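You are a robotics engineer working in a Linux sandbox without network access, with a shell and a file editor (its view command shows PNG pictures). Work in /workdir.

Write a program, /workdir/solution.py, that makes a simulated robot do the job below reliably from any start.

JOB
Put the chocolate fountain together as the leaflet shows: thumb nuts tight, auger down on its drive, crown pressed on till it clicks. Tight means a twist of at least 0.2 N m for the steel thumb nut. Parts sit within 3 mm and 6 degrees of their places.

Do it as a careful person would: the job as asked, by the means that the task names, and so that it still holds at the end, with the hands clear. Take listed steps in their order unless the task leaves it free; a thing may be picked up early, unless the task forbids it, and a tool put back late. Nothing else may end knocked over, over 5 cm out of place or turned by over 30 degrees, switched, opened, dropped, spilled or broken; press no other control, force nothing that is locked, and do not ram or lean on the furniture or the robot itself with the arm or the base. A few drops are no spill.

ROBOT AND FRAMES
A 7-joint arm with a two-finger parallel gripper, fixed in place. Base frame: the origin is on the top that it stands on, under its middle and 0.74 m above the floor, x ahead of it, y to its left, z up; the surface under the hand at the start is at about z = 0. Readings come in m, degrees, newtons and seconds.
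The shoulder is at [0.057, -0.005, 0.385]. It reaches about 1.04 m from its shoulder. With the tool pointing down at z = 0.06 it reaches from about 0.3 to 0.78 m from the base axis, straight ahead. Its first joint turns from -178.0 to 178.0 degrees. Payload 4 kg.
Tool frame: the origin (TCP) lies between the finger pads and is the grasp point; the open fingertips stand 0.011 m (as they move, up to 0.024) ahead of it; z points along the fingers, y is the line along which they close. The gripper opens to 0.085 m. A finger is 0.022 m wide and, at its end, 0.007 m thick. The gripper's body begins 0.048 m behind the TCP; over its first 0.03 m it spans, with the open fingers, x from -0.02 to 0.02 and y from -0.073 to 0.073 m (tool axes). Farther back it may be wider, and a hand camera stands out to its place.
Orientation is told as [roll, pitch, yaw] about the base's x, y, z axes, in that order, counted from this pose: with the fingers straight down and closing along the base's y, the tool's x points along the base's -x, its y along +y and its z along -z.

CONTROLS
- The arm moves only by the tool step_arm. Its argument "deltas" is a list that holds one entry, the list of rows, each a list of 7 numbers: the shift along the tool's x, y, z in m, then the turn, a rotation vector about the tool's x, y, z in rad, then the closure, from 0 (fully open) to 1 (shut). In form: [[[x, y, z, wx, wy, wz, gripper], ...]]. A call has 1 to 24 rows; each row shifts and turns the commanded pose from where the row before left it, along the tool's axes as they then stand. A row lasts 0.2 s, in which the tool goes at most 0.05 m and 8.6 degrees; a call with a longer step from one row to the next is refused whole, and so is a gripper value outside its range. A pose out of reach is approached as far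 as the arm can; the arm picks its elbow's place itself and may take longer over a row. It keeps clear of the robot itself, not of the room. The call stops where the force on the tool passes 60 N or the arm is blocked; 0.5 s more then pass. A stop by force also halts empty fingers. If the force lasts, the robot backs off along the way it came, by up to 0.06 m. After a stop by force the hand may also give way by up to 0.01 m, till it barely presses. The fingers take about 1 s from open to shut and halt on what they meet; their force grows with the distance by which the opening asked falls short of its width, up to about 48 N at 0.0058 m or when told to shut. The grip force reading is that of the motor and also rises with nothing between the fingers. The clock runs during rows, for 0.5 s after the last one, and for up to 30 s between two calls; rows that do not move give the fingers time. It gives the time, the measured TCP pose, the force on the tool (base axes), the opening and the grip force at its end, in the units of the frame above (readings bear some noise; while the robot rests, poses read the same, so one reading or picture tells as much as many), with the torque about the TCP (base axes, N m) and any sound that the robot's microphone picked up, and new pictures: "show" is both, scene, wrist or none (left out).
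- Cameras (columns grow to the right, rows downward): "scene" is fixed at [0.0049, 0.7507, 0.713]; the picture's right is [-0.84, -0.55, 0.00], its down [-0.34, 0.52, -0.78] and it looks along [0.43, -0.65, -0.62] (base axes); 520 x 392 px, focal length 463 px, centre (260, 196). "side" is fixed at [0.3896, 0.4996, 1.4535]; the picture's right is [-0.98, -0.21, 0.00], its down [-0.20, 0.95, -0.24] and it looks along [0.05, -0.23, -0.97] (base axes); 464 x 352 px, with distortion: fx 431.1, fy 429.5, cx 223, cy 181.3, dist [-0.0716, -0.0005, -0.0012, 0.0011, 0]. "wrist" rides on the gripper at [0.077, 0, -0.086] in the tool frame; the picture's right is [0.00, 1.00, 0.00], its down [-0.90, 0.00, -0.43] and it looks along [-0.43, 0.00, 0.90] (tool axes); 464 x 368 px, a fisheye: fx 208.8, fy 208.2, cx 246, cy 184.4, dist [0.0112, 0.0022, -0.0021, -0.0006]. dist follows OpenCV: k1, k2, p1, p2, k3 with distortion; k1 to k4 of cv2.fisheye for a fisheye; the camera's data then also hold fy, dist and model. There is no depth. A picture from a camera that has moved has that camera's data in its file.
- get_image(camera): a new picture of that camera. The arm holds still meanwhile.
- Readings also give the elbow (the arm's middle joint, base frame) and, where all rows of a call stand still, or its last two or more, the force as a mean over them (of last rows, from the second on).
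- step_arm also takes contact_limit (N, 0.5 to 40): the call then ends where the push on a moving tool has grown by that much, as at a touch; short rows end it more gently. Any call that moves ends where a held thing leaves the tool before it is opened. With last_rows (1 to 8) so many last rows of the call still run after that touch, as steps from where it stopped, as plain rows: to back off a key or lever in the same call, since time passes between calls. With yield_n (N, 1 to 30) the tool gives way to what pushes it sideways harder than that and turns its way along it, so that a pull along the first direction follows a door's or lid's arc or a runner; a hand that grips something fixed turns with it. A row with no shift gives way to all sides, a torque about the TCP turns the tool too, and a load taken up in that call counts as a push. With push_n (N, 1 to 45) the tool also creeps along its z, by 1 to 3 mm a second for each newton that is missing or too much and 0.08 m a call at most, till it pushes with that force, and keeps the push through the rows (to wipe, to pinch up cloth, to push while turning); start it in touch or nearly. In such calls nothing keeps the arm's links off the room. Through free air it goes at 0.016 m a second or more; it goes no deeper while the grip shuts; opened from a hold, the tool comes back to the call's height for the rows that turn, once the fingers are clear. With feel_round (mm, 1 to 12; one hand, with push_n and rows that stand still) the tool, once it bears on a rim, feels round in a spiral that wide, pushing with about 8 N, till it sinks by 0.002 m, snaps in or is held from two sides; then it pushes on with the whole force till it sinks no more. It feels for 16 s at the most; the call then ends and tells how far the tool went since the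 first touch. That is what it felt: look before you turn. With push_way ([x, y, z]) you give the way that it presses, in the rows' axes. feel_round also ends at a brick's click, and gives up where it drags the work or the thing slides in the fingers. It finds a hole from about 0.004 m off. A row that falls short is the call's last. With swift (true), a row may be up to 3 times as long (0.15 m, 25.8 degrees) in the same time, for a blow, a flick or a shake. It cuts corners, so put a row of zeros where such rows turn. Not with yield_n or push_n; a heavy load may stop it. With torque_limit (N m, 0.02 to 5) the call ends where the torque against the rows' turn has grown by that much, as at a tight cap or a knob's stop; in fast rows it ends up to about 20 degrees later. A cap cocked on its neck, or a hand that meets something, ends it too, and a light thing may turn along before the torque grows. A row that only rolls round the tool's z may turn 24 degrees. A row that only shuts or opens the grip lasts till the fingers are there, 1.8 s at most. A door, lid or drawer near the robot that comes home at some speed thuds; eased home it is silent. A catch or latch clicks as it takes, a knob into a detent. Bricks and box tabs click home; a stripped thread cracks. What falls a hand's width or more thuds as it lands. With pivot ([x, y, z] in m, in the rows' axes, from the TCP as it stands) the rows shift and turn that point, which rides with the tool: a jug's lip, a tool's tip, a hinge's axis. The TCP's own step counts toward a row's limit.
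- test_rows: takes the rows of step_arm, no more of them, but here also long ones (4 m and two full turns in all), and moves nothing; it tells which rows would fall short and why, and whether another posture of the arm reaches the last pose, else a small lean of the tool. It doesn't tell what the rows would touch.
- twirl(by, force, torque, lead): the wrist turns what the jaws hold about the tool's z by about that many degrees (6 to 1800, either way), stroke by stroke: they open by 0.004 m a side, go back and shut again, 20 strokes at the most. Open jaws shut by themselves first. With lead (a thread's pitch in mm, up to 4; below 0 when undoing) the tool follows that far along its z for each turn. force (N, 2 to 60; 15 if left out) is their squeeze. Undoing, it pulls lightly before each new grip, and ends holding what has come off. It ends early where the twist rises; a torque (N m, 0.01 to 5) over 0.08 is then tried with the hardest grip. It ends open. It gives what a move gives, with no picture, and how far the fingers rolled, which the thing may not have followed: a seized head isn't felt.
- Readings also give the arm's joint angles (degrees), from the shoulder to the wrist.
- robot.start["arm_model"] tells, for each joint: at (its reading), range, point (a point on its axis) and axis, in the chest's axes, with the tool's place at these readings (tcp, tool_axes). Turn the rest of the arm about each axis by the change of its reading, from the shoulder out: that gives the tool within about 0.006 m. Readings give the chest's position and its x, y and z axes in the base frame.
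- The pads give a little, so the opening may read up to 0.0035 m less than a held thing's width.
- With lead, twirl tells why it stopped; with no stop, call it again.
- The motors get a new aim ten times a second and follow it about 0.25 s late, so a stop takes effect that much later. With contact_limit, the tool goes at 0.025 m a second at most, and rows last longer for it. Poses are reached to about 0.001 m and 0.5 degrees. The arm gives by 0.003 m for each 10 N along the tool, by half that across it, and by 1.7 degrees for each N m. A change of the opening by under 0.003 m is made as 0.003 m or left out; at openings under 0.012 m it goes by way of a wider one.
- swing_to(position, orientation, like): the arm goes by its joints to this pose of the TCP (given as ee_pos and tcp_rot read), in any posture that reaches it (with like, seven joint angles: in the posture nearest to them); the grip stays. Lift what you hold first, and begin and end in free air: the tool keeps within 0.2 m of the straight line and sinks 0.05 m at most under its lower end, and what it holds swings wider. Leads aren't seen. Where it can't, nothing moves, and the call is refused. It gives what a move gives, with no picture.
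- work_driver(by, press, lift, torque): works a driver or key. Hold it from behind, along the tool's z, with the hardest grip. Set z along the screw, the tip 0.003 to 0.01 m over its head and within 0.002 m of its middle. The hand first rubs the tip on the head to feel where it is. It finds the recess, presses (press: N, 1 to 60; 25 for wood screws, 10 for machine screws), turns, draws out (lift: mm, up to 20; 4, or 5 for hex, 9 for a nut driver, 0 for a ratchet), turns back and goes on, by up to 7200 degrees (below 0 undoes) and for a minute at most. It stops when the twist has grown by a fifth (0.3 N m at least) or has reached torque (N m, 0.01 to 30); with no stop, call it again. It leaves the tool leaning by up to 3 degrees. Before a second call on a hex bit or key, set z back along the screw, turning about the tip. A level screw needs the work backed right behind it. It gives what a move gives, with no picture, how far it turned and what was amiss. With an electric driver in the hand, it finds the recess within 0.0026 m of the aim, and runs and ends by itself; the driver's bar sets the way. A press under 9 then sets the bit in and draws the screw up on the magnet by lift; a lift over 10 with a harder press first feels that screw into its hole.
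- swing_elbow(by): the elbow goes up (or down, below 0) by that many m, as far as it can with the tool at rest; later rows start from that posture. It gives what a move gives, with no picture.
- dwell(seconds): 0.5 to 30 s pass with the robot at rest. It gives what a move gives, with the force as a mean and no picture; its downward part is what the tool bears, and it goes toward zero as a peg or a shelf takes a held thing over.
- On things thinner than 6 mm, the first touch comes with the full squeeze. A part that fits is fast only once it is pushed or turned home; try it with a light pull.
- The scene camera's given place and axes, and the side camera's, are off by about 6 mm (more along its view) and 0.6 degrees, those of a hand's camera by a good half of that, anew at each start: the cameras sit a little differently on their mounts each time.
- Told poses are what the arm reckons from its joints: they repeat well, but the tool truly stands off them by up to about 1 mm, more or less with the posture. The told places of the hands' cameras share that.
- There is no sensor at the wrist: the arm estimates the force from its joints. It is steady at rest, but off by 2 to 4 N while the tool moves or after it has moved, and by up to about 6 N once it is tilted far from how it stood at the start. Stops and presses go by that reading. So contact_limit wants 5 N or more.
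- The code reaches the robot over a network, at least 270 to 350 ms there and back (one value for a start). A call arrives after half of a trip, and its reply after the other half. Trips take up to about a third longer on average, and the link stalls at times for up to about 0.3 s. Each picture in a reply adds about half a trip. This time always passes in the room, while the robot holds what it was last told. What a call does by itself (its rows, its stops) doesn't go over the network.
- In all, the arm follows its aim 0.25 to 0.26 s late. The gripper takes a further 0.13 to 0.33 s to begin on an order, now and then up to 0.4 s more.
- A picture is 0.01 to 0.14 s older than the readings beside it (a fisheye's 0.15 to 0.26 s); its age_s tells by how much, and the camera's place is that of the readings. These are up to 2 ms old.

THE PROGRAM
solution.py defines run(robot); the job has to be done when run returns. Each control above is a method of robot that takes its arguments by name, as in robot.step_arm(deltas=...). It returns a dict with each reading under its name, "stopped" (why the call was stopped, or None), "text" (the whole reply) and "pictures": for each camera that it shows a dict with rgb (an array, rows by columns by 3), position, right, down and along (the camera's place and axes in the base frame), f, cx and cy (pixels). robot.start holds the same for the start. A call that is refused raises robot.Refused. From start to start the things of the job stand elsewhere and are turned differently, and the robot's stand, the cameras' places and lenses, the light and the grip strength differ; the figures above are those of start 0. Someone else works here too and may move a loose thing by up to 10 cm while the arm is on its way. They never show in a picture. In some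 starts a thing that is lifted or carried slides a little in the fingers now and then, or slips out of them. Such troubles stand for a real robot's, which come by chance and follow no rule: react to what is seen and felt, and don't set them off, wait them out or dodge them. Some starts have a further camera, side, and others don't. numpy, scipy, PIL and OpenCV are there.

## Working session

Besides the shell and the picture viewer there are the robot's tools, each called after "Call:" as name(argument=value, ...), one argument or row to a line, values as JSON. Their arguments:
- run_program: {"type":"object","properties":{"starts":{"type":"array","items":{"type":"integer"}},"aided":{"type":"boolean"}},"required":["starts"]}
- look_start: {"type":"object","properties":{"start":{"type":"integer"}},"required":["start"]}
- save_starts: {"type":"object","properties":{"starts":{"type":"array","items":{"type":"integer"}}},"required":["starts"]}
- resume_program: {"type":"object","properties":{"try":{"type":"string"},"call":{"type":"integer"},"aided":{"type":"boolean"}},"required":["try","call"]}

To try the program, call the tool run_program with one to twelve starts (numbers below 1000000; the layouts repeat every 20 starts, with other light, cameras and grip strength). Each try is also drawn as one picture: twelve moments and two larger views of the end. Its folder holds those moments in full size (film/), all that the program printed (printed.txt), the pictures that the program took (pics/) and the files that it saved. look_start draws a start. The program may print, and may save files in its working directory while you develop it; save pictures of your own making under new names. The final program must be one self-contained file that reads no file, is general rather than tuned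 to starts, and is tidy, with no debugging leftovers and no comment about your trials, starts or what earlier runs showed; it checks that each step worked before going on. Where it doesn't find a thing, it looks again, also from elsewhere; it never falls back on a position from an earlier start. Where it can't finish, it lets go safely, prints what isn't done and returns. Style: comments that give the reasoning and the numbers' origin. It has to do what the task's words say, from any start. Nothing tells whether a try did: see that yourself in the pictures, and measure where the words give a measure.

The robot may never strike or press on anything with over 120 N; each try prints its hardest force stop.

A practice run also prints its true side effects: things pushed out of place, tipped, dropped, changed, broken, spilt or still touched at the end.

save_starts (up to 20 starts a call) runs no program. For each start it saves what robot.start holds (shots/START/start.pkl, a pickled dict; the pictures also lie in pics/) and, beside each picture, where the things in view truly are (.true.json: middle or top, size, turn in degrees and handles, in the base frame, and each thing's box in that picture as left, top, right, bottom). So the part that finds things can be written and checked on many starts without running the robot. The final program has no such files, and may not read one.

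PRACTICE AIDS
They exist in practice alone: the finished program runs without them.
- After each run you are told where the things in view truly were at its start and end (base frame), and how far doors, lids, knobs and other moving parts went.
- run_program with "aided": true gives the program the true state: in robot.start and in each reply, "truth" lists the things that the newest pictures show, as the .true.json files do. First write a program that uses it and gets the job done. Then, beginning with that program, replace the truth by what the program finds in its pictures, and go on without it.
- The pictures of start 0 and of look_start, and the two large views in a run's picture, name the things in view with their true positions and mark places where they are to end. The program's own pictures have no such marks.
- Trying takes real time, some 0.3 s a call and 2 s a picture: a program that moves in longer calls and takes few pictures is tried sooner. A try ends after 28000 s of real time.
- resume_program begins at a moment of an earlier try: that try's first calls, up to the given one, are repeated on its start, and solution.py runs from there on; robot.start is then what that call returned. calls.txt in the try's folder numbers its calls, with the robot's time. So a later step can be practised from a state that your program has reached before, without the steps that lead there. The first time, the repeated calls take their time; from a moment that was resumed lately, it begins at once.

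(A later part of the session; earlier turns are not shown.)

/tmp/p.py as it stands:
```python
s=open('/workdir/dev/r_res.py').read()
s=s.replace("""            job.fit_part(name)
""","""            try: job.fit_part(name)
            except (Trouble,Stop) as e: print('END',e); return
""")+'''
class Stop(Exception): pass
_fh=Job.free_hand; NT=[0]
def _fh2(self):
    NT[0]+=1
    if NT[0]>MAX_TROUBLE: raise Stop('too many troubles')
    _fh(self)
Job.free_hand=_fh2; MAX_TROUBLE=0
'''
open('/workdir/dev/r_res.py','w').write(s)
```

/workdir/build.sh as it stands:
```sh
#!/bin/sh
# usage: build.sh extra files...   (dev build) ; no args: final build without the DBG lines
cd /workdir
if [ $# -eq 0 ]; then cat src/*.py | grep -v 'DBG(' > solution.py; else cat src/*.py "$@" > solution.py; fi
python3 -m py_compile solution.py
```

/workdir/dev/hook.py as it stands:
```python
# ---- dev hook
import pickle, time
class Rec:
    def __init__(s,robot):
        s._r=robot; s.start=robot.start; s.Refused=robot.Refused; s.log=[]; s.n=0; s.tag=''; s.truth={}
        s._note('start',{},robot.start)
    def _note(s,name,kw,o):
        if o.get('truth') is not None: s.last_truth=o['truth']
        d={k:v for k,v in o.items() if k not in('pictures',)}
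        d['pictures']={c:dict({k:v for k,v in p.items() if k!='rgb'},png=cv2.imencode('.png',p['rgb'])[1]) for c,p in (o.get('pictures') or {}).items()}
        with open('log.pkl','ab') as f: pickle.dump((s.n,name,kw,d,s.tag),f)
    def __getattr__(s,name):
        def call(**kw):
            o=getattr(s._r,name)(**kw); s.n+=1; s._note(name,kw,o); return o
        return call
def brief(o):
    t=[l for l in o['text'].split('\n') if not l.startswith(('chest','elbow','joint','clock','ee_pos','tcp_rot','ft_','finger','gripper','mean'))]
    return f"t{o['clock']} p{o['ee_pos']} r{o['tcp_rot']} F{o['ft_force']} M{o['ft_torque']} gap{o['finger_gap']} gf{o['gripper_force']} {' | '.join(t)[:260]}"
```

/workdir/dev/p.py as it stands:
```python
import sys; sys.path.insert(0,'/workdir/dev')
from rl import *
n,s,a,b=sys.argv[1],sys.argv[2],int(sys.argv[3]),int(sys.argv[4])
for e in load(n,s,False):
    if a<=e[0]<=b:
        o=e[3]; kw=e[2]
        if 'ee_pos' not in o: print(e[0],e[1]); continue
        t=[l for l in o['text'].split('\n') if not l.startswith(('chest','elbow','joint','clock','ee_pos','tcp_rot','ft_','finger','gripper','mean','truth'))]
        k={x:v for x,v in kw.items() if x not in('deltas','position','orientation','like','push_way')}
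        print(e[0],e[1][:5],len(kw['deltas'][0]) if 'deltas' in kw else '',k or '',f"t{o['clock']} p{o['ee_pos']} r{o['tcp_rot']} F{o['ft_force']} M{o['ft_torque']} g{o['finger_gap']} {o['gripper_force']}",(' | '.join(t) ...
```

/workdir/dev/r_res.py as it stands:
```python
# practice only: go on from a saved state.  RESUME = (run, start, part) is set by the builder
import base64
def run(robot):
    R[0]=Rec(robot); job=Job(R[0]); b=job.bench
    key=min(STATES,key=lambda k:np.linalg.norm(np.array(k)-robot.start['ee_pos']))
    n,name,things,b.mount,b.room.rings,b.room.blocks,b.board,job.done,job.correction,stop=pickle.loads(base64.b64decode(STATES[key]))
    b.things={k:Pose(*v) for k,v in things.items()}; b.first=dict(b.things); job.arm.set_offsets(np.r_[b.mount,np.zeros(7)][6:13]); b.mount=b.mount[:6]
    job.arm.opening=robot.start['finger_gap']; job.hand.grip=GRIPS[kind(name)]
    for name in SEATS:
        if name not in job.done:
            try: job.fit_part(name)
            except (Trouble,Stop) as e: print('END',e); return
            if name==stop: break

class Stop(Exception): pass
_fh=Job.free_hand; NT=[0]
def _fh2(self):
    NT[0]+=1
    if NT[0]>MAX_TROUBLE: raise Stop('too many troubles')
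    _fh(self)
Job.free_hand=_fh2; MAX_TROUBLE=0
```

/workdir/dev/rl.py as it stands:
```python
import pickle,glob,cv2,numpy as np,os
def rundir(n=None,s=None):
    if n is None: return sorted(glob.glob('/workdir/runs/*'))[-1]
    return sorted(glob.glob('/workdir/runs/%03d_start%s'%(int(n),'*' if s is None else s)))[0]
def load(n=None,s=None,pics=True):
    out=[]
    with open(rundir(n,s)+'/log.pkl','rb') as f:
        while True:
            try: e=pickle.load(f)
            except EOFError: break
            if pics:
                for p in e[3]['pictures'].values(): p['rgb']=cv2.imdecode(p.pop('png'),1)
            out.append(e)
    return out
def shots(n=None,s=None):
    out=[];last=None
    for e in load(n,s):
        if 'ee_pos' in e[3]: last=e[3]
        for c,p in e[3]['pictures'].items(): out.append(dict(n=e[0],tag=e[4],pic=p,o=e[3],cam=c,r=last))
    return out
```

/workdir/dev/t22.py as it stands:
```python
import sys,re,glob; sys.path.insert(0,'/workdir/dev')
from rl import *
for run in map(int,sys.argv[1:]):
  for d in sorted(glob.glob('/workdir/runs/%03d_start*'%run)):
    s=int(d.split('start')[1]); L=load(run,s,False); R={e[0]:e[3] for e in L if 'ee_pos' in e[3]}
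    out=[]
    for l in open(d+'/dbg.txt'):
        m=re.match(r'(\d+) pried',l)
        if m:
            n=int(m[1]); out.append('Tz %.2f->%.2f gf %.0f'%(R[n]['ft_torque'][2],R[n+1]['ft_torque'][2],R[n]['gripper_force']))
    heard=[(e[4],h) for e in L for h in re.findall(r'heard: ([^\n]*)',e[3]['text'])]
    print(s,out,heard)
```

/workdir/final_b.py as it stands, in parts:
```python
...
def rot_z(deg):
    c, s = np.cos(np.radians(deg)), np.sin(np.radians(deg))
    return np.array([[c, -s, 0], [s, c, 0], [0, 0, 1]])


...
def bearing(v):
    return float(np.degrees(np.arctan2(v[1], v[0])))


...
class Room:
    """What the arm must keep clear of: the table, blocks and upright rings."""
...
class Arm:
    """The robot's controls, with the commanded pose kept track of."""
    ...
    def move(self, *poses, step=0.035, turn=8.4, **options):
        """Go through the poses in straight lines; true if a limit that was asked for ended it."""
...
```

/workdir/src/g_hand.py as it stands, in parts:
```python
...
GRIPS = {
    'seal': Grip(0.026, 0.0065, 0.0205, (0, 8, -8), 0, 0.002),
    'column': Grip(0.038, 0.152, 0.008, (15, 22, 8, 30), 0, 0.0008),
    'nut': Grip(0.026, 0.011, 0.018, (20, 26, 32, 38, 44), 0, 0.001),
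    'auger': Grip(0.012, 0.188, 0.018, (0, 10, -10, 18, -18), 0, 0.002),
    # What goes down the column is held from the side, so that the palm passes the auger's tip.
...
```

Call:
run_program(
  starts=[156,159,172,173,174,175,176,177,178,179,180,183],
)

```text
start 156: the program ran to its end; ended at 1067 s after 448 calls; force stops 0; side effects: none; picture: runs/039_start156/film.png
truly, at the start (base frame, m): chocolate fountain base middle [0.51, 0.12, 0.047], turned -143.0 degrees; shaft seal middle [0.387, 0.259, 0.024], turned 124.0 degrees; fountain column middle [0.199, 0.188, 0.105], turned 124.0 degrees; fountain auger middle [0.13, 0.293, 0.104], turned 124.0 degrees; large fountain tier middle [0.722, -0.237, 0.025], turned 134.0 degrees; spacer sleeve middle [0.311, 0.211, 0.032], turned 124.0 degrees; middle fountain tier middle [0.713, -0.081, 0.025], turned 134.0 degrees; spacer sleeve middle [0.262, 0.284, 0.032], turned 124.0 degrees; small fountain tier middle [0.844, -0.138, 0.025], turned 134.0 degrees; fountain crown middle [0.213, 0.357, 0.034], turned 124.0 degrees; steel thumb nut middle [0.343, 0.325, 0.028], turned 124.0 degrees; steel thumb nut middle [0.298, 0.392, 0.028], turned 124.0 degrees; fountain parts board middle [0.254, 0.278, 0.01], turned 124.0 degrees
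truly, at the end (base frame, m): chocolate fountain base middle [0.509, 0.12, 0.047], turned -143.0 degrees; shaft seal middle [0.51, 0.121, 0.064], turned 62.0 degrees; fountain column middle [0.51, 0.12, 0.157], turned 37.0 degrees; fountain auger middle [0.51, 0.121, 0.168], turned 34.0 degrees; large fountain tier middle [0.51, 0.12, 0.121], turned 149.0 degrees; spacer sleeve middle [0.509, 0.12, 0.154], turned 124.0 degrees; middle fountain tier middle [0.509, 0.12, 0.164], turned 150.0 degrees; spacer sleeve middle [0.509, 0.12, 0.197], turned 109.0 degrees; small fountain tier middle [0.51, 0.12, 0.207], turned 119.0 degrees; fountain crown middle [0.51, 0.12, 0.246], turned 64.0 degrees; steel thumb nut middle [0.551, 0.152, 0.083], turned 157.0 degrees; steel thumb nut middle [0.468, 0.089, 0.083], turned -36.0 degrees; fountain parts board middle [0.254, 0.278, 0.01], turned 124.0 degrees
seal: not as it was, looking again
The fountain is put together.

start 159: the program ran to its end; ended at 1121 s after 461 calls; force stops 0; side effects: none; picture: runs/039_start159/film.png
truly, at the start (base frame, m): chocolate fountain base middle [0.402, -0.229, 0.047], turned -69.0 degrees; shaft seal middle [0.401, 0.007, 0.024], turned 87.0 degrees; fountain column middle [0.208, 0.062, 0.105], turned 87.0 degrees; fountain auger middle [0.214, 0.187, 0.104], turned 87.0 degrees; large fountain tier middle [0.294, -0.608, 0.025], turned 88.0 degrees; spacer sleeve middle [0.311, 0.014, 0.032], turned 87.0 degrees; middle fountain tier middle [0.399, -0.493, 0.025], turned 88.0 degrees; spacer sleeve middle [0.315, 0.101, 0.032], turned 87.0 degrees; small fountain tier middle [0.45, -0.626, 0.025], turned 88.0 degrees; fountain crown middle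 [0.32, 0.189, 0.034], turned 87.0 degrees; steel thumb nut middle [0.405, 0.087, 0.028], turned 87.0 degrees; steel thumb nut middle [0.409, 0.167, 0.028], turned 87.0 degrees
truly, at the end (base frame, m): chocolate fountain base middle [0.402, -0.229, 0.047], turned -69.0 degrees; shaft seal middle [0.402, -0.23, 0.064], turned 12.0 degrees; fountain column middle [0.403, -0.23, 0.157], turned 110.0 degrees; fountain auger middle [0.402, -0.229, 0.168], turned 25.0 degrees; large fountain tier middle [0.402, -0.23, 0.121], turned 104.0 degrees; spacer sleeve middle [0.403, -0.229, 0.154], turned 88.0 degrees; middle fountain tier middle [0.402, -0.23, 0.164], turned 87.0 degrees; spacer sleeve middle [0.402, -0.229, 0.197], turned 58.0 degrees; small fountain tier middle [0.402, -0.229, 0.207], turned 74.0 degrees; fountain crown middle [0.403, -0.23, 0.246], turned 132.0 degrees; steel thumb nut middle [0.383, -0.181, 0.083], turned -151.0 degrees; steel thumb nut middle [0.42, -0.278, 0.083], turned -19.0 degrees; fountain tray middle [0.362, -0.558, 0.006], turned 88.0 degrees
middle: the part slipped out of the fingers
The fountain is put together.

start 172: the program ran to its end; ended at 1245 s after 516 calls; force stops 0; side effects: none; picture: runs/039_start172/film.png
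truly, at the start (base frame, m): chocolate fountain base middle [0.425, 0.347, 0.047], turned 113.0 degrees; shaft seal middle [0.2, 0.471, 0.024], turned -179.0 degrees; fountain column middle [0.159, 0.275, 0.105], turned -179.0 degrees; fountain auger middle [0.034, 0.273, 0.104], turned -179.0 degrees; large fountain tier middle [0.78, 0.304, 0.025], turned 176.0 degrees; spacer sleeve middle [0.2, 0.381, 0.032], turned -179.0 degrees; middle fountain tier middle [0.67, 0.414, 0.025], turned 176.0 degrees; spacer sleeve middle [0.112, 0.379, 0.032], turned -179.0 degrees; small fountain tier middle [0.805, 0.459, 0.025], turned 176.0 degrees; fountain crown middle [0.024, 0.378, 0.034], turned -179.0 degrees; steel thumb nut middle [0.12, 0.47, 0.028], turned -179.0 degrees; steel thumb nut middle [0.04, 0.468, 0.028], turned -179.0 degrees; fountain leaflet middle [0.677, 0.026, 0.133], turned -171.0 degrees
truly, at the end (base frame, m): chocolate fountain base middle [0.425, 0.347, 0.047], turned 113.0 degrees; shaft seal middle [0.425, 0.347, 0.064], turned 150.0 degrees; fountain column middle [0.426, 0.346, 0.157], turned 113.0 degrees; fountain auger middle [0.425, 0.347, 0.168], turned 19.0 degrees; large fountain tier middle [0.426, 0.347, 0.121], turned 173.0 degrees; spacer sleeve middle [0.425, 0.346, 0.154], turned 136.0 degrees; middle fountain tier middle [0.425, 0.346, 0.164], turned -170.0 degrees; spacer sleeve middle [0.425, 0.346, 0.197], turned 120.0 degrees; small fountain tier middle [0.425, 0.346, 0.207], turned 146.0 degrees; fountain crown middle [0.426, 0.346, 0.246], turned 74.0 degrees; steel thumb nut middle [0.405, 0.394, 0.083], turned 75.0 degrees; steel thumb nut middle [0.445, 0.299, 0.083], turned 51.0 degrees; fountain parts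 board middle [0.112, 0.369, 0.01], turned -179.0 degrees
nut 2: it has slid in the fingers
large: the part slipped out of the fingers
The fountain is put together.

start 173: the program ran to its end; ended at 1124 s after 462 calls; force stops 0; side effects: none; picture: runs/039_start173/film.png
truly, at the start (base frame, m): chocolate fountain base middle [0.405, 0.106, 0.047], turned 143.0 degrees; shaft seal middle [0.301, 0.359, 0.024], turned 149.0 degrees; fountain column middle [0.163, 0.214, 0.105], turned 149.0 degrees; fountain auger middle [0.056, 0.277, 0.104], turned 149.0 degrees; large fountain tier middle [0.689, -0.223, 0.025], turned 140.0 degrees; spacer sleeve middle [0.254, 0.282, 0.032], turned 149.0 degrees; middle fountain tier middle [0.663, -0.069, 0.025], turned 140.0 degrees; spacer sleeve middle [0.178, 0.327, 0.032], turned 149.0 degrees; small fountain tier middle [0.8, -0.11, 0.025], turned 140.0 degrees; fountain crown middle [0.102, 0.372, 0.034], turned 149.0 degrees; steel thumb nut middle [0.232, 0.4, 0.028], turned 149.0 degrees; steel thumb nut middle [0.164, 0.44, 0.028], turned 149.0 degrees; fountain leaflet middle [0.388, -0.245, 0.133], turned 138.0 degrees; fountain tray middle [0.692, -0.138, 0.006], turned 140.0 degrees
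truly, at the end (base frame, m): chocolate fountain base middle [0.404, 0.107, 0.047], turned 143.0 degrees; shaft seal middle [0.404, 0.107, 0.064], turned 106.0 degrees; fountain column middle [0.405, 0.107, 0.157], turned 143.0 degrees; fountain auger middle [0.404, 0.106, 0.168], turned -41.0 degrees; large fountain tier middle [0.405, 0.107, 0.121], turned 126.0 degrees; spacer sleeve middle [0.404, 0.107, 0.154], turned 119.0 degrees; middle fountain tier middle [0.404, 0.107, 0.164], turned 141.0 degrees; spacer sleeve middle [0.404, 0.107, 0.197], turned -165.0 degrees; small fountain tier middle [0.404, 0.107, 0.207], turned 125.0 degrees; fountain crown middle [0.405, 0.107, 0.246], turned -136.0 degrees; steel thumb nut middle [0.362, 0.138, 0.083], turned -73.0 degrees; steel thumb nut middle [0.446, 0.076, 0.083], turned 49.0 degrees; fountain leaflet middle [0.388, -0.245, 0.133], turned 138.0 degrees
The fountain is put together.

start 174: the program ran to its end; ended at 1073 s after 448 calls; force stops 0; side effects: none; picture: runs/039_start174/film.png
truly, at the start (base frame, m): chocolate fountain base middle [0.478, 0.073, 0.047], turned -34.0 degrees; shaft seal middle [0.388, 0.277, 0.024], turned 128.0 degrees; fountain column middle [0.207, 0.192, 0.105], turned 128.0 degrees; fountain auger middle [0.129, 0.29, 0.104], turned 128.0 degrees; large fountain tier middle [0.686, -0.195, 0.025], turned 132.0 degrees; spacer sleeve middle [0.316, 0.223, 0.032], turned 128.0 degrees; middle fountain tier middle [0.683, -0.039, 0.025], turned 132.0 degrees; spacer sleeve middle [0.261, 0.292, 0.032], turned 128.0 degrees; small fountain tier middle [0.812, -0.101, 0.025], turned 132.0 degrees; fountain crown middle [0.207, 0.361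, 0.034], turned 128.0 degrees; steel thumb nut middle [0.338, 0.34, 0.028], turned 128.0 degrees; steel thumb nut middle [0.289, 0.403, 0.028], turned 128.0 degrees; fountain parts board middle [0.254, 0.286, 0.01], turned 128.0 degrees
truly, at the end (base frame, m): chocolate fountain base middle [0.478, 0.072, 0.047], turned -34.0 degrees; shaft seal middle [0.478, 0.073, 0.064], turned 84.0 degrees; fountain column middle [0.478, 0.073, 0.157], turned 147.0 degrees; fountain auger middle [0.478, 0.072, 0.168], turned 52.0 degrees; large fountain tier middle [0.479, 0.072, 0.121], turned 117.0 degrees; spacer sleeve middle [0.478, 0.073, 0.197], turned 112.0 degrees; middle fountain tier middle [0.478, 0.072, 0.164], turned 140.0 degrees; spacer sleeve middle [0.478, 0.073, 0.154], turned 99.0 degrees; small fountain tier middle [0.478, 0.073, 0.207], turned 116.0 degrees; fountain crown middle [0.478, 0.073, 0.246], turned -141.0 degrees; steel thumb nut middle [0.521, 0.044, 0.083], turned 15.0 degrees; steel thumb nut middle [0.434, 0.101, 0.083], turned -94.0 degrees; fountain tray middle [0.701, -0.111, 0.006], turned 132.0 degrees; fountain leaflet middle [0.384, -0.277, 0.133], turned 117.0 degrees
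The fountain is put together.

start 175: the program ran to its end; ended at 1211 s after 500 calls; force stops 0; side effects: none; picture: runs/039_start175/film.png
truly, at the start (base frame, m): chocolate fountain base middle [0.44, 0.082, 0.047], turned 162.0 degrees; shaft seal middle [0.328, 0.269, 0.024], turned 131.0 degrees; fountain column middle [0.152, 0.174, 0.105], turned 131.0 degrees; fountain auger middle [0.07, 0.268, 0.104], turned 131.0 degrees; large fountain tier middle [0.669, -0.199, 0.025], turned 134.0 degrees; spacer sleeve middle [0.259, 0.211, 0.032], turned 131.0 degrees; middle fountain tier middle [0.661, -0.043, 0.025], turned 134.0 degrees; spacer sleeve middle [0.201, 0.277, 0.032], turned 131.0 degrees; small fountain tier middle [0.792, -0.101, 0.025], turned 134.0 degrees; fountain crown middle [0.143, 0.343, 0.034], turned 131.0 degrees; steel thumb nut middle [0.275, 0.329, 0.028], turned 131.0 degrees; steel thumb nut middle [0.223, 0.389, 0.028], turned 131.0 degrees; fountain parts board middle [0.194, 0.27, 0.01], turned 131.0 degrees
truly, at the end (base frame, m): chocolate fountain base middle [0.439, 0.082, 0.047], turned 163.0 degrees; shaft seal middle [0.44, 0.083, 0.064], turned 56.0 degrees; fountain column middle [0.44, 0.083, 0.157], turned 162.0 degrees; fountain auger middle [0.44, 0.082, 0.168], turned -21.0 degrees; large fountain tier middle [0.44, 0.083, 0.121], turned 119.0 degrees; spacer sleeve middle [0.439, 0.082, 0.154], turned 132.0 degrees; middle fountain tier middle [0.44, 0.082, 0.164], turned 139.0 degrees; spacer sleeve middle [0.439, 0.082, 0.197], turned 116.0 degrees; small fountain tier middle [0.439, 0.082, 0.207], turned 119.0 degrees; fountain crown middle [0.44, 0.083, 0.246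], turned -170.0 degrees; steel thumb nut middle [0.489, 0.067, 0.083], turned 30.0 degrees; steel thumb nut middle [0.39, 0.098, 0.083], turned -117.0 degrees; fountain leaflet middle [0.362, -0.24, 0.133], turned 132.0 degrees; fountain tray middle [0.681, -0.115, 0.006], turned 134.0 degrees
The fountain is put together.

start 176: the program ran to its end; ended at 1364 s after 576 calls; force stops 0; side effects: none; picture: runs/039_start176/film.png
truly, at the start (base frame, m): chocolate fountain base middle [0.51, 0.12, 0.047], turned -143.0 degrees; shaft seal middle [0.387, 0.259, 0.024], turned 124.0 degrees; fountain column middle [0.199, 0.188, 0.105], turned 124.0 degrees; fountain auger middle [0.13, 0.293, 0.104], turned 124.0 degrees; large fountain tier middle [0.722, -0.237, 0.025], turned 134.0 degrees; spacer sleeve middle [0.311, 0.211, 0.032], turned 124.0 degrees; middle fountain tier middle [0.713, -0.081, 0.025], turned 134.0 degrees; spacer sleeve middle [0.262, 0.284, 0.032], turned 124.0 degrees; small fountain tier middle [0.844, -0.138, 0.025], turned 134.0 degrees; fountain crown middle [0.213, 0.357, 0.034], turned 124.0 degrees; steel thumb nut middle [0.343, 0.325, 0.028], turned 124.0 degrees; steel thumb nut middle [0.298, 0.392, 0.028], turned 124.0 degrees; fountain tray middle [0.734, -0.153, 0.006], turned 134.0 degrees; fountain leaflet middle [0.353, -0.293, 0.133], turned 125.0 degrees
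truly, at the end (base frame, m): chocolate fountain base middle [0.509, 0.12, 0.047], turned -143.0 degrees; shaft seal middle [0.51, 0.121, 0.064], turned 94.0 degrees; fountain column middle [0.509, 0.12, 0.157], turned 37.0 degrees; fountain auger middle [0.509, 0.12, 0.168], turned -143.0 degrees; large fountain tier middle [0.509, 0.12, 0.121], turned 149.0 degrees; spacer sleeve middle [0.509, 0.12, 0.154], turned 123.0 degrees; middle fountain tier middle [0.509, 0.12, 0.164], turned 150.0 degrees; spacer sleeve middle [0.509, 0.12, 0.197], turned 109.0 degrees; small fountain tier middle [0.509, 0.12, 0.207], turned 118.0 degrees; fountain crown middle [0.509, 0.12, 0.246], turned 53.0 degrees; steel thumb nut middle [0.468, 0.089, 0.083], turned 133.0 degrees; steel thumb nut middle [0.551, 0.152, 0.083], turned 127.0 degrees; fountain parts board middle [0.254, 0.278, 0.01], turned 124.0 degrees
nut 2: the part slipped out of the fingers
nut 2: it has slid in the fingers
auger: it is not down on its drive
The fountain is put together.

start 177: the program ran to its end; ended at 1110 s after 489 calls; force stops 0; side effects: none; picture: runs/039_start177/film.png
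truly, at the start (base frame, m): chocolate fountain base middle [0.467, 0.037, 0.047], turned -115.0 degrees; shaft seal middle [0.344, 0.289, 0.024], turned 133.0 degrees; fountain column middle [0.17, 0.189, 0.105], turned 133.0 degrees; fountain auger middle [0.085, 0.28, 0.104], turned 133.0 degrees; large fountain tier middle [0.639, -0.272, 0.025], turned 130.0 degrees; spacer sleeve middle [0.276, 0.229, 0.032], turned 133.0 degrees; middle fountain tier middle [0.641, -0.116, 0.025], turned 130.0 degrees; spacer sleeve middle [0.216, 0.293, 0.032], turned 133.0 degrees; small fountain tier middle [0.768, -0.181, 0.025], turned 130.0 degrees; fountain crown middle [0.156, 0.358, 0.034], turned 133.0 degrees; steel thumb nut middle [0.289, 0.347, 0.028], turned 133.0 degrees; steel thumb nut middle [0.235, 0.406, 0.028], turned 133.0 degrees
truly, at the end (base frame, m): chocolate fountain base middle [0.467, 0.038, 0.047], turned -115.0 degrees; shaft seal middle [0.467, 0.038, 0.064], turned 59.0 degrees; fountain column middle [0.467, 0.038, 0.157], turned 65.0 degrees; fountain auger middle [0.467, 0.038, 0.168], turned 65.0 degrees; large fountain tier middle [0.467, 0.037, 0.121], turned 131.0 degrees; spacer sleeve middle [0.467, 0.038, 0.154], turned 133.0 degrees; middle fountain tier middle [0.467, 0.037, 0.164], turned 130.0 degrees; spacer sleeve middle [0.466, 0.038, 0.197], turned 118.0 degrees; small fountain tier middle [0.466, 0.038, 0.207], turned 115.0 degrees; fountain crown middle [0.467, 0.038, 0.246], turned -152.0 degrees; steel thumb nut middle [0.488, 0.085, 0.083], turned 156.0 degrees; steel thumb nut middle [0.445, -0.01, 0.083], turned -45.0 degrees; fountain tray middle [0.657, -0.189, 0.006], turned 130.0 degrees
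The fountain is put together.

start 178: the program ran to its end; ended at 1125 s after 474 calls; force stops 0; side effects: none; picture: runs/039_start178/film.png
truly, at the start (base frame, m): chocolate fountain base middle [0.475, 0.133, 0.047], turned 56.0 degrees; shaft seal middle [0.365, 0.317, 0.024], turned 130.0 degrees; fountain column middle [0.186, 0.227, 0.105], turned 130.0 degrees; fountain auger middle [0.106, 0.323, 0.104], turned 130.0 degrees; large fountain tier middle [0.692, -0.163, 0.025], turned 131.0 degrees; spacer sleeve middle [0.294, 0.261, 0.032], turned 130.0 degrees; middle fountain tier middle [0.691, -0.007, 0.025], turned 131.0 degrees; spacer sleeve middle [0.238, 0.329, 0.032], turned 130.0 degrees; small fountain tier middle [0.819, -0.07, 0.025], turned 131.0 degrees; fountain crown middle [0.182, 0.397, 0.034], turned 130.0 degrees; steel thumb nut middle [0.314, 0.379, 0.028], turned 130.0 degrees; steel thumb nut middle [0.262, 0.44, 0.028], turned 130.0 degrees; fountain tray middle [0.708, -0.079, 0.006], turned 131.0 degrees; fountain leaflet middle [0.402, -0.285, 0.133], turned 146.0 degrees
truly, at the end (base frame, m): chocolate fountain base middle [0.475, 0.133, 0.047], turned 56.0 degrees; shaft seal middle [0.475, 0.134, 0.064], turned 85.0 degrees; fountain column middle [0.475, 0.134, 0.157], turned 55.0 degrees; fountain auger middle [0.475, 0.133, 0.168], turned 60.0 degrees; large fountain tier middle [0.475, 0.134, 0.121], turned 128.0 degrees; spacer sleeve middle [0.475, 0.134, 0.153], turned 115.0 degrees; middle fountain tier middle [0.475, 0.134, 0.164], turned 131.0 degrees; spacer sleeve middle [0.475, 0.134, 0.197], turned 115.0 degrees; small fountain tier middle [0.475, 0.134, 0.207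], turned 117.0 degrees; fountain crown middle [0.475, 0.134, 0.246], turned 70.0 degrees; steel thumb nut middle [0.504, 0.176, 0.083], turned 165.0 degrees; steel thumb nut middle [0.446, 0.09, 0.083], turned -176.0 degrees; fountain parts board middle [0.23, 0.322, 0.01], turned 130.0 degrees
nut 2: it has slid in the fingers
while putting it back: the part slipped out of the fingers
The fountain is put together.

start 179: the program ran to its end; ended at 1119 s after 472 calls; force stops 0; side effects: none; picture: runs/039_start179/film.png
truly, at the start (base frame, m): chocolate fountain base middle [0.402, -0.229, 0.047], turned -69.0 degrees; shaft seal middle [0.401, 0.007, 0.024], turned 87.0 degrees; fountain column middle [0.208, 0.062, 0.105], turned 87.0 degrees; fountain auger middle [0.214, 0.187, 0.104], turned 87.0 degrees; large fountain tier middle [0.294, -0.608, 0.025], turned 88.0 degrees; spacer sleeve middle [0.311, 0.014, 0.032], turned 87.0 degrees; middle fountain tier middle [0.399, -0.493, 0.025], turned 88.0 degrees; spacer sleeve middle [0.315, 0.101, 0.032], turned 87.0 degrees; small fountain tier middle [0.45, -0.626, 0.025], turned 88.0 degrees; fountain crown middle [0.32, 0.189, 0.034], turned 87.0 degrees; steel thumb nut middle [0.405, 0.087, 0.028], turned 87.0 degrees; steel thumb nut middle [0.409, 0.167, 0.028], turned 87.0 degrees; fountain leaflet middle [0.001, -0.447, 0.133], turned 83.0 degrees; fountain tray middle [0.362, -0.558, 0.006], turned 88.0 degrees
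truly, at the end (base frame, m): chocolate fountain base middle [0.401, -0.229, 0.047], turned -69.0 degrees; shaft seal middle [0.402, -0.229, 0.064], turned 12.0 degrees; fountain column middle [0.402, -0.229, 0.157], turned 111.0 degrees; fountain auger middle [0.401, -0.229, 0.168], turned 24.0 degrees; large fountain tier middle [0.402, -0.229, 0.121], turned 106.0 degrees; spacer sleeve middle [0.401, -0.228, 0.153], turned 76.0 degrees; middle fountain tier middle [0.401, -0.228, 0.164], turned 88.0 degrees; spacer sleeve middle [0.401, -0.228, 0.197], turned 57.0 degrees; small fountain tier middle [0.401, -0.228, 0.207], turned 73.0 degrees; fountain crown middle [0.402, -0.229, 0.246], turned 127.0 degrees; steel thumb nut middle [0.383, -0.181, 0.083], turned -148.0 degrees; steel thumb nut middle [0.42, -0.278, 0.083], turned -15.0 degrees
large: the part slipped out of the fingers
The fountain is put together.

start 180: the program ran to its end; ended at 1094 s after 457 calls; force stops 0; side effects: none; picture: runs/039_start180/film.png
truly, at the start (base frame, m): chocolate fountain base middle [0.485, -0.026, 0.047], turned 127.0 degrees; shaft seal middle [0.368, 0.204, 0.024], turned 108.0 degrees; fountain column middle [0.168, 0.185, 0.105], turned 108.0 degrees; fountain auger middle [0.129, 0.304, 0.104], turned 108.0 degrees; large fountain tier middle [0.731, -0.268, 0.025], turned 133.0 degrees; spacer sleeve middle [0.282, 0.178, 0.032], turned 108.0 degrees; middle fountain tier middle [0.727, -0.112, 0.025], turned 133.0 degrees; spacer sleeve middle [0.254, 0.261, 0.032], turned 108.0 degrees; small fountain tier middle [0.856, -0.172, 0.025], turned 133.0 degrees; fountain crown middle [0.226, 0.345, 0.034], turned 108.0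 degrees; steel thumb nut middle [0.342, 0.28, 0.028], turned 108.0 degrees; steel thumb nut middle [0.317, 0.356, 0.028], turned 108.0 degrees; fountain leaflet middle [0.361, -0.331, 0.133], turned 152.0 degrees
truly, at the end (base frame, m): chocolate fountain base middle [0.485, -0.026, 0.047], turned 127.0 degrees; shaft seal middle [0.486, -0.026, 0.064], turned 33.0 degrees; fountain column middle [0.485, -0.026, 0.157], turned 127.0 degrees; fountain auger middle [0.485, -0.026, 0.168], turned 34.0 degrees; large fountain tier middle [0.485, -0.026, 0.121], turned 118.0 degrees; spacer sleeve middle [0.485, -0.027, 0.154], turned 93.0 degrees; middle fountain tier middle [0.485, -0.026, 0.164], turned 118.0 degrees; spacer sleeve middle [0.485, -0.025, 0.197], turned 34.0 degrees; small fountain tier middle [0.485, -0.025, 0.208], turned -168.0 degrees; fountain crown middle [0.485, -0.026, 0.246], turned 3.0 degrees; steel thumb nut middle [0.517, -0.067, 0.083], turned -5.0 degrees; steel thumb nut middle [0.454, 0.016, 0.083], turned -114.0 degrees; fountain leaflet middle [0.361, -0.331, 0.133], turned 152.0 degrees
The fountain is put together.

start 183: the program ran to its end; ended at 1102 s after 451 calls; force stops 0; side effects: none; picture: runs/039_start183/film.png
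truly, at the start (base frame, m): chocolate fountain base middle [0.483, 0.181, 0.047], turned 137.0 degrees; shaft seal middle [0.337, 0.374, 0.024], turned 133.0 degrees; fountain column middle [0.163, 0.274, 0.105], turned 133.0 degrees; fountain auger middle [0.078, 0.366, 0.104], turned 133.0 degrees; large fountain tier middle [0.653, -0.106, 0.025], turned 139.0 degrees; spacer sleeve middle [0.269, 0.314, 0.032], turned 133.0 degrees; middle fountain tier middle [0.632, 0.049, 0.025], turned 139.0 degrees; spacer sleeve middle [0.209, 0.379, 0.032], turned 133.0 degrees; small fountain tier middle [0.767, 0.003, 0.025], turned 139.0 degrees; fountain crown middle [0.149, 0.443, 0.034], turned 133.0 degrees; steel thumb nut middle [0.282, 0.433, 0.028], turned 133.0 degrees; steel thumb nut middle [0.228, 0.491, 0.028], turned 133.0 degrees; fountain leaflet middle [0.449, -0.257, 0.133], turned 147.0 degrees; fountain tray middle [0.658, -0.021, 0.006], turned 139.0 degrees
truly, at the end (base frame, m): chocolate fountain base middle [0.483, 0.181, 0.047], turned 137.0 degrees; shaft seal middle [0.484, 0.182, 0.064], turned 102.0 degrees; fountain column middle [0.484, 0.182, 0.157], turned 136.0 degrees; fountain auger middle [0.484, 0.181, 0.168], turned 49.0 degrees; large fountain tier middle [0.484, 0.182, 0.121], turned 154.0 degrees; spacer sleeve middle [0.483, 0.182, 0.197], turned 88.0 degrees; middle fountain tier middle [0.483, 0.182, 0.164], turned 168.0 degrees; spacer sleeve middle [0.483, 0.182, 0.154], turned 72.0 degrees; small fountain tier middle [0.483, 0.182, 0.208], turned -176.0 degrees; fountain crown middle [0.484, 0.182, 0.246], turned 58.0 degrees; steel thumb nut middle [0.446, 0.217, 0.083], turned -65.0 degrees; steel thumb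 nut middle [0.521, 0.146, 0.083], turned -24.0 degrees; fountain tray middle [0.658, -0.021, 0.006], turned 139.0 degrees
The fountain is put together.
```

```bash
cd /workdir; grep -hE "wide|TROUBLE" runs/039_*/dbg.txt | cut -c1-120; for s in 172 176 178; do echo "== $s"; grep -E "hold nut 2|enter nut 2|TROUBLE" runs/039_start$s/dbg.txt | cut -c1-110; done; sed -n '/== auger/,/== large/p' runs/039_start176/dbg.txt | cut -c1-130
```

```text
108 wide nut 1 [0.0 0.4 -0.3] 0.42 0.42 px 0.1
352 TROUBLE the part slipped out of the fingers
198 wide nut 2 [-0.7 2.1 -5.3] 0.33 0.32 px 0.3
198 TROUBLE it has slid in the fingers
360 TROUBLE the part slipped out of the fingers
101 wide nut 1 [-0.2 -1.5 -0.9] 0.34 0.32 px 0.3
208 TROUBLE the part slipped out of the fingers
234 TROUBLE it has slid in the fingers
275 wide nut 2 [0.4 -0.8 -1.4] 0.44 0.43 px 0.1
413 TROUBLE it is not down on its drive
187 TROUBLE it has slid in the fingers
321 TROUBLE the part slipped out of the fingers
205 wide nut 2 [0.8 0.4 0.1] 0.40 0.40 px 0.2
48 wide seal [0.1 -3.1 -4.2] 0.37 0.36 px 0.8
196 wide nut 2 [-0.5 1.7 -0.4] 0.45 0.43 px 0.3
198 wide nut 2 [-0.8 2.0 -0.9] 0.43 0.42 px 0.3
== 172
198 hold nut 2 [-0.8 0.1 -3.8] 0.8 tilt 0.0 s 0.32/0.49
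198 TROUBLE it has slid in the fingers
236 hold nut 2 [-0.3 0.3 -0.1] 0.4 tilt 0.1 s 0.42/0.49
238 hold nut 2 [-0.1 0.2 0.2] 0.3 tilt 0.2 s 0.38/0.49
240 enter nut 2 [0.0 0.0] stop 83.5 [-0.6 -1.5 3.1]
360 TROUBLE the part slipped out of the fingers
== 176
208 TROUBLE the part slipped out of the fingers
234 hold nut 2 [-0.4 -0.0 -3.7] 0.4 tilt 0.9 s 0.43/0.57
234 TROUBLE it has slid in the fingers
275 hold nut 2 [0.4 -0.1 -0.9] 0.4 tilt 0.1 s 0.43/0.62
277 hold nut 2 [0.2 -0.2 -0.3] 0.3 tilt 0.2 s 0.46/0.62
279 enter nut 2 [0.0 0.0] stop 83.5 [1.6 1.6 3.7]
413 TROUBLE it is not down on its drive
== 178
185 hold nut 2 [0.5 -0.2 -0.4] 0.5 tilt 0.1 s 0.49/0.50
187 hold nut 2 [0.3 -0.1 -2.8] 0.3 tilt 0.8 s 0.48/0.50
187 TROUBLE it has slid in the fingers
222 hold nut 2 [0.4 0.3 -0.1] 0.5 tilt 0.1 s 0.39/0.50
224 hold nut 2 [-0.2 0.2 -0.4] 0.3 tilt 0.2 s 0.44/0.50
226 enter nut 2 [0.0 0.0] stop 83.3 [-1.6 -0.5 0.3]
356 == auger 921.9
363 base views [-0.5 0.0] 0.42 0.47
363 base moved [-0.2 -0.1] turn 0.0 at [509.3 121.0] 37.6
367 there auger [-1.0 -0.1 0.0] 0.40
370 there auger [-1.4 -0.8 0.0] 0.45
376 hold auger [0.2 -1.4 2.7] 1.5 tilt 0.7 s 0.47/0.38
378 hold auger [-0.1 -1.8 2.7] 1.8 tilt 0.8 s 0.46/0.38
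380 enter auger [0.0 0.0] stop 227.7 [1.9 0.2 -0.6]
383 down auger stop 8.4 [-0.2 -0.2 0.6]
388 base [0.0 0.3] 0.46
388 seen auger [1.9 -0.8 5.3] 0.63
395 base [-0.2 -0.2] 0.47
395 seen auger [0.7 -0.5 7.4] 0.59
402 base [-0.2 0.2] 0.46
402 seen auger [-0.9 0.4 5.2] 0.68
409 base [-0.3 0.4] 0.48
409 seen auger [0.4 0.4 7.2] 0.56
413 TROUBLE it is not down on its drive
421 base views [-0.5 0.1] 0.41 0.47
421 base moved [-0.0 0.2] turn 0.0 at [509.3 121.2] 37.6
429 seen auger [0.2 -0.9 -0.4] 0.64
432 base [-0.3 0.1] 0.45
432 seen auger [0.5 -1.1 -1.9] 0.68
432 == large 1098.4
```

```bash
cd /workdir && python3 dev/t22.py 39 2>&1 | tail -30 | cut -c1-200; for d in runs/03[569]_*; do echo -n "$(basename $d): "; grep -c "seen auger" $d/dbg.txt | tr '\n' ' '; grep "seen auger" $d/dbg.txt | awk '{printf "%s ", $6}'; echo; done
```

```text
156 ['Tz 0.25->0.00 gf 41', 'Tz 0.51->-0.05 gf 38'] [('crown', 'snap')]
159 ['Tz 0.64->0.32 gf 38', 'Tz 0.25->0.19 gf 39'] [('crown', 'snap')]
172 ['Tz 0.33->-0.03 gf 37', 'Tz 0.56->0.02 gf 34'] [('crown', 'snap')]
173 ['Tz 0.38->-0.17 gf 38', 'Tz 0.32->-0.08 gf 37'] [('crown', 'snap')]
174 ['Tz 0.60->0.16 gf 50', 'Tz 0.62->0.12 gf 47'] [('crown', 'snap')]
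175 ['Tz 0.54->0.04 gf 46', 'Tz 0.55->-0.06 gf 47'] [('crown', 'snap')]
176 ['Tz 0.15->-0.18 gf 39', 'Tz 0.52->0.05 gf 35'] [('nut 2', 'thud'), ('crown', 'snap')]
177 ['Tz 0.68->0.28 gf 41', 'Tz 0.43->-0.01 gf 40'] [('crown', 'snap')]
178 ['Tz 0.56->0.03 gf 42', 'Tz 0.36->-0.07 gf 39'] [('crown', 'snap')]
179 ['Tz 0.32->0.01 gf 26', 'Tz 0.35->0.12 gf 32'] [('crown', 'snap')]
180 ['Tz 0.25->0.04 gf 44', 'Tz 0.47->0.18 gf 46'] [('crown', 'snap')]
183 ['Tz 0.44->0.08 gf 36', 'Tz 0.41->0.08 gf 37'] [('crown', 'snap')]
035_start140: 1 0.5] 
035_start141: 0 
035_start142: 1 -3.6] 
035_start144: 1 0.0] 
035_start147: 3 8.6] 8.3] -0.5] 
035_start148: 1 -0.2] 
035_start150: 1 -1.1] 
035_start151: 1 -0.1] 
035_start153: 2 7.9] 1.8] 
035_start155: 1 -1.3] 
035_start157: 1 0.1] 
035_start158: 1 -0.0] 
036_start143: 1 0.2] 
036_start145: 1 -0.9] 
036_start146: 1 -0.7] 
036_start149: 2 7.3] -0.9] 
036_start152: 1 1.2] 
036_start154: 1 0.1] 
036_start161: 1 0.8] 
036_start181: 1 -0.7] 
036_start241: 1 1.0] 
036_start261: 1 -0.6] 
036_start281: 2 8.8] -0.5] 
036_start301: 1 0.7] 
039_start156: 1 1.4] 
039_start159: 1 0.3] 
039_start172: 1 0.7] 
039_start173: 1 -0.7] 
039_start174: 1 0.3] 
039_start175: 1 -0.7] 
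039_start176: 6 5.3] 7.4] 5.2] 7.2] -0.4] -1.9] 
039_start177: 2 8.3] 0.6] 
039_start178: 1 -0.2] 
039_start179: 1 -0.4] 
039_start180: 1 -0.3] 
039_start183: 1 -0.1] 
```

```bash
cd /workdir && cat dev/t22.py; sed -n '/== nut 2/,/== auger/p' runs/039_start159/dbg.txt | tail -9 | cut -c1-150; n=$(sed -n '/== nut 2/,/== auger/p' runs/039_start159/dbg.txt | grep " pried" | tail -1 | cut -d' ' -f1); python3 dev/p.py 39 159 $((n-9)) $((n+2)) | cut -c1-220
```

```text
import sys,re,glob; sys.path.insert(0,'/workdir/dev')
from rl import *
for run in map(int,sys.argv[1:]):
  for d in sorted(glob.glob('/workdir/runs/%03d_start*'%run)):
    s=int(d.split('start')[1]); L=load(run,s,False); R={e[0]:e[3] for e in L if 'ee_pos' in e[3]}
    out=[]
    for l in open(d+'/dbg.txt'):
        m=re.match(r'(\d+) pried',l)
        if m:
            n=int(m[1]); out.append('Tz %.2f->%.2f gf %.0f'%(R[n]['ft_torque'][2],R[n+1]['ft_torque'][2],R[n]['gripper_force']))
    heard=[(e[4],h) for e in L for h in re.findall(r'heard: ([^\n]*)',e[3]['text'])]
    print(s,out,heard)
197 down nut 2 stop 8.0 [-2.2 -1.7 0.8]
207 nut [-0.1 -0.1 0.0] z 83.5 0.43 [-3.6 -4.1 0.5]
221 nut [-0.2 0.0 -0.1] z 81.9 0.48 [-2.6 -3.6 1.7]
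235 nut [0.2 0.1 -0.6] z 79.7 0.47 [-1.9 -4.8 0.2]
249 nut [0.1 -0.0 -0.1] z 78.0 0.50 [-1.7 -3.4 -0.8]
262 stop 24 46
265 pried [25.4 26.1 26.9]
269 nut [-0.0 0.4 0.2] z 76.5 0.47 [-0.1 0.4 -1.1]
270 == auger 727.9
256 step_ 14  t694.2 p[0.3789, -0.1769, 0.105] r[-0.1, -19.8, -39.2] F[-3.1, -2.1, 0.8] M[0.29, -0.06, 0.16] g0.0269 33.6 
257 step_ 11 {'torque_limit': 0.4} t697.2 p[0.3872, -0.1762, 0.1046] r[-0.4, -20.2, -129.4] F[-2.7, -2.5, -0.1] M[0.12, 0.31, -0.03] g0.0269 33.5 
258 step_ 14  t702.2 p[0.379, -0.1772, 0.1054] r[0.0, -19.9, -39.2] F[-1.9, -0.4, 1.1] M[0.11, 0.1, 0.09] g0.0269 33.8 
259 step_ 11 {'torque_limit': 0.4} t705.4 p[0.3872, -0.176, 0.1048] r[-0.5, -20.3, -129.2] F[-1.9, -5.4, -0.5] M[0.3, 0.38, 0.09] g0.0269 33.1 
260 step_ 14  t710.6 p[0.3785, -0.1765, 0.1049] r[-0.2, -20.0, -39.4] F[-4.0, -0.4, 0.8] M[-0.19, -0.23, -0.15] g0.0269 33.1 
261 get_image
262 step_ 11 {'torque_limit': 0.4} t713.4 p[0.3828, -0.1749, 0.1039] r[-0.5, -20.5, -85.6] F[-3.2, -0.6, 0.2] M[0.16, 0.08, 0.31] g0.0254 35.7 stopped in row 7: the torque grew by the amount asked; the c
263 step_ 9  t717.6 p[0.3791, -0.177, 0.1039] r[-0.4, -20.1, -39.2] F[-1.2, 0.3, 1.3] M[-0.12, 0.11, -0.02] g0.0254 32.9 
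264 step_ 1  t718.8 p[0.38, -0.177, 0.1038] r[-0.4, -19.9, -47.0] F[-2.3, -0.8, 0.4] M[-0.16, -0.17, 0.58] g0.0261 36.6 
265 step_ 1  t719.9 p[0.3811, -0.1767, 0.1036] r[-0.5, -19.9, -55.3] F[0.9, -3.9, 0.6] M[0.22, 0.05, 0.25] g0.0269 38.7 
266 step_ 3  t721.7 p[0.3788, -0.1775, 0.1042] r[-0.2, -19.8, -39.8] F[-2.6, -0.8, -0.2] M[0.07, -0.24, 0.19] g0.0355 0.1 
267 get_image
```

```bash
cd /workdir && python3 dev/p.py 39 176 380 413 | cut -c1-200; cat dev/mkres.py dev/r_res.py
```

```text
380 step_ 10 {'contact_limit': 7} t977.5 p[0.511, 0.1204, 0.4344] r[0.2, -0.1, -30.0] F[1.9, 0.2, -0.6] M[-0.01, 0.33, 0.09] g0.0119 39.4 
381 step_ 24 {'contact_limit': 12} t983.1 p[0.5106, 0.1202, 0.3154] r[0.1, 0.0, -30.0] F[1.1, 0.8, -0.5] M[-0.06, 0.34, 0.07] g0.0119 40.4 
382 step_ 5 {'contact_limit': 12} t985.0 p[0.5105, 0.1203, 0.2905] r[0.1, -0.1, -30.0] F[0.6, -0.2, -0.1] M[-0.01, 0.33, -0.07] g0.0119 39.8 
383 step_ 13 {'contact_limit': 7} t987.2 p[0.5105, 0.1203, 0.283] r[0.0, 0.0, -30.0] F[-0.2, -0.2, 0.6] M[-0.05, -0.02, -0.05] g0.0119 39.7 stopped in row 7: the force on the tool changed by as much a
384 step_ 1  t988.8 p[0.5106, 0.1203, 0.283] r[0.0, 0.0, -30.0] F[0.0, 0.0, 0.2] M[-0.05, -0.08, -0.05] g0.0284 0.0 
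385 step_ 5  t990.7 p[0.5109, 0.1201, 0.3435] r[0.0, 0.0, -30.0] F[1.0, -0.5, -2.2] M[0.02, 0.2, -0.09] g0.0284 0.1 
386 get_image
387 swing   t992.8 p[0.5355, 0.1635, 0.3728] r[-0.1, 0.0, -30.0] F[0.7, -0.5, -1.6] M[0.09, 0.11, 0.01] g0.0284 0.0 
388 get_image
389 swing   t996.0 p[0.5095, 0.1208, 0.3292] r[-0.2, 0.1, -60.2] F[1.0, 0.3, 0.2] M[-0.05, 0.25, -0.07] g0.0284 0.0 
390 step_ 10 {'contact_limit': 12} t998.9 p[0.5098, 0.1207, 0.2794] r[-0.3, 0.1, -60.1] F[2.4, -1.0, -0.4] M[0.24, 0.39, -0.04] g0.0284 0.0 
391 step_ 8  t1002.5 p[0.5102, 0.1209, 0.2795] r[0.0, 0.0, -20.1] F[2.1, 0.1, -1.6] M[-0.18, 0.33, -0.07] g0.0284 0.0 
392 step_ 4  t1004.2 p[0.5099, 0.1209, 0.3395] r[0.1, 0.0, -20.1] F[2.1, 1.5, -1.2] M[-0.22, 0.32, -0.09] g0.0284 0.1 
393 get_image
394 swing   t1006.3 p[0.5271, 0.1688, 0.369] r[0.0, 0.0, -20.1] F[1.6, 0.3, -0.3] M[-0.19, 0.2, 0.05] g0.0284 0.0 
395 get_image
396 swing   t1010.0 p[0.5102, 0.1209, 0.3313] r[-0.1, 0.0, -60.2] F[1.6, 1.0, -1.2] M[-0.04, 0.24, 0.1] g0.0284 0.0 
397 step_ 10 {'contact_limit': 12} t1012.8 p[0.5095, 0.1211, 0.2807] r[-0.2, 0.0, -60.1] F[2.2, -0.7, -0.4] M[0.12, 0.36, -0.02] g0.0284 0.0 
398 step_ 8  t1016.3 p[0.5101, 0.1208, 0.2814] r[-0.1, 0.1, -20.1] F[1.0, 1.1, -1.1] M[-0.21, 0.09, 0.02] g0.0284 0.1 
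399 step_ 4  t1018.0 p[0.5101, 0.1213, 0.3416] r[0.0, 0.0, -20.1] F[0.6, 0.6, -2.3] M[-0.08, 0.12, -0.14] g0.0284 0.1 
400 get_image
401 swing   t1020.4 p[0.5267, 0.1681, 0.3713] r[-0.1, 0.1, -20.1] F[1.1, -0.6, -0.9] M[0.0, 0.05, -0.05] g0.0284 0.0 
402 get_image
403 swing   t1024.1 p[0.5099, 0.121, 0.3294] r[0.0, 0.1, -59.9] F[2.2, 2.4, -0.9] M[-0.42, 0.49, 0.01] g0.0284 0.1 
404 step_ 10 {'contact_limit': 12} t1027.0 p[0.5096, 0.1211, 0.279] r[0.0, 0.1, -59.9] F[1.6, 0.6, 0.5] M[-0.13, 0.27, 0.06] g0.0284 0.1 
405 step_ 8  t1030.4 p[0.5093, 0.1212, 0.2788] r[0.1, 0.1, -20.1] F[1.7, 1.2, -0.5] M[-0.05, 0.26, -0.14] g0.0284 0.1 
406 step_ 4  t1032.0 p[0.5098, 0.1211, 0.3395] r[0.1, 0.1, -20.1] F[0.5, 0.0, -1.5] M[-0.04, 0.16, 0.03] g0.0284 0.1 
407 get_image
408 swing   t1034.3 p[0.5267, 0.1682, 0.3697] r[0.0, 0.1, -20.1] F[0.7, 1.9, -1.3] M[-0.3, 0.16, -0.18] g0.0284 0.0 
409 get_image
410 swing   t1038.0 p[0.5098, 0.1213, 0.3313] r[0.0, 0.2, -59.9] F[0.9, 1.1, 0.4] M[-0.23, 0.1, -0.08] g0.0284 0.1 
411 step_ 10 {'contact_limit': 12} t1040.9 p[0.5096, 0.121, 0.2811] r[-0.1, 0.2, -59.8] F[1.4, 0.8, -1.1] M[-0.14, 0.13, 0.0] g0.0284 0.1 
412 step_ 8  t1044.4 p[0.5099, 0.1211, 0.2813] r[0.0, 0.1, -20.0] F[0.9, 0.8, -0.5] M[-0.18, 0.17, -0.04] g0.0284 0.0 
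413 step_ 4  t1046.0 p[0.5098, 0.1217, 0.3416] r[0.1, 0.0, -20.0] F[0.3, -0.3, 0.0] M[0.04, 0.08, -0.19] g0.0284 0.1 
# mkres.py run,start,call,stop ... -> dev/_states.py
import sys,pickle,base64; sys.path.insert(0,'/workdir/dev')
from rl import *
out={}
for a in sys.argv[1:]:
    n,s,c,stop=a.split(','); c=int(c); S=[]
    with open(rundir(n,s)+'/state.pkl','rb') as f:
        while True:
            try: S.append(pickle.load(f))
            except EOFError: break
    st=[x for x in S if x[0]<=c][-1]
    p=[e for e in load(n,s,False) if e[0]<=c and 'ee_pos' in e[3]][-1][3]['ee_pos']
    out[tuple(p)]=base64.b64encode(pickle.dumps((*st,stop))).decode(); print(a,st[1],p)
open('/workdir/dev/_states.py','w').write('STATES='+repr(out)+'\n')
# practice only: go on from a saved state.  RESUME = (run, start, part) is set by the builder
import base64
def run(robot):
    R[0]=Rec(robot); job=Job(R[0]); b=job.bench
    key=min(STATES,key=lambda k:np.linalg.norm(np.array(k)-robot.start['ee_pos']))
    n,name,things,b.mount,b.room.rings,b.room.blocks,b.board,job.done,job.correction,stop=pickle.loads(base64.b64decode(STATES[key]))
    b.things={k:Pose(*v) for k,v in things.items()}; b.first=dict(b.things); job.arm.set_offsets(np.r_[b.mount,np.zeros(7)][6:13]); b.mount=b.mount[:6]
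    job.arm.opening=robot.start['finger_gap']; job.hand.grip=GRIPS[kind(name)]
    for name in SEATS:
        if name not in job.done:
            try: job.fit_part(name)
            except (Trouble,Stop) as e: print('END',e); return
            if name==stop: break

class Stop(Exception): pass
_fh=Job.free_hand; NT=[0]
def _fh2(self):
    NT[0]+=1
    if NT[0]>MAX_TROUBLE: raise Stop('too many troubles')
    _fh(self)
Job.free_hand=_fh2; MAX_TROUBLE=0
```

```bash
cd /workdir && cat > dev/r_aug.py <<'E'
def run(robot):
    arm=Arm(robot,Room()); arm.opening=robot.start['finger_gap']; grip=GRIPS['auger']
    def tell(tag):
        o=robot.get_image(camera='scene'); T={t['name']:t for t in o['truth']}
        a=T.get('fountain auger'); b=T.get('chocolate fountain base')
        print(tag,'gap %.1f'%(1000*arm.gap),'side %.0f'%bearing(arm.axes[:,0]),'z %.1f'%(1000*arm.p[2]),'M',arm.torque,'F',arm.force,a and {k:a[k] for k in a if k in('centre','yaw_deg','yaw','turn','tilt_deg','foot_top_z')},b and b.get('yaw_deg'))
        return a
    a=tell('start'); print(a)
    p,axes=arm.aim
    def pose(by,h=0): return (np.array([0.5097,0.1210,0.2800+h]),rot_z(by)@axes)
    for k in range(4):
        arm.move(pose(0,0.03)); arm.move(pose(0),step=0.005,contact_limit=12)
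        arm.move((*pose(0),0)); tell('shut')
        arm.move(pose(20),pose(40)); tell('turned')
        arm.move((*pose(40),0.028)); tell('open')
        arm.move(pose(40,0.03))
E
./build.sh dev/hook.py dev/r_aug.py
```

```text
(no output)
```

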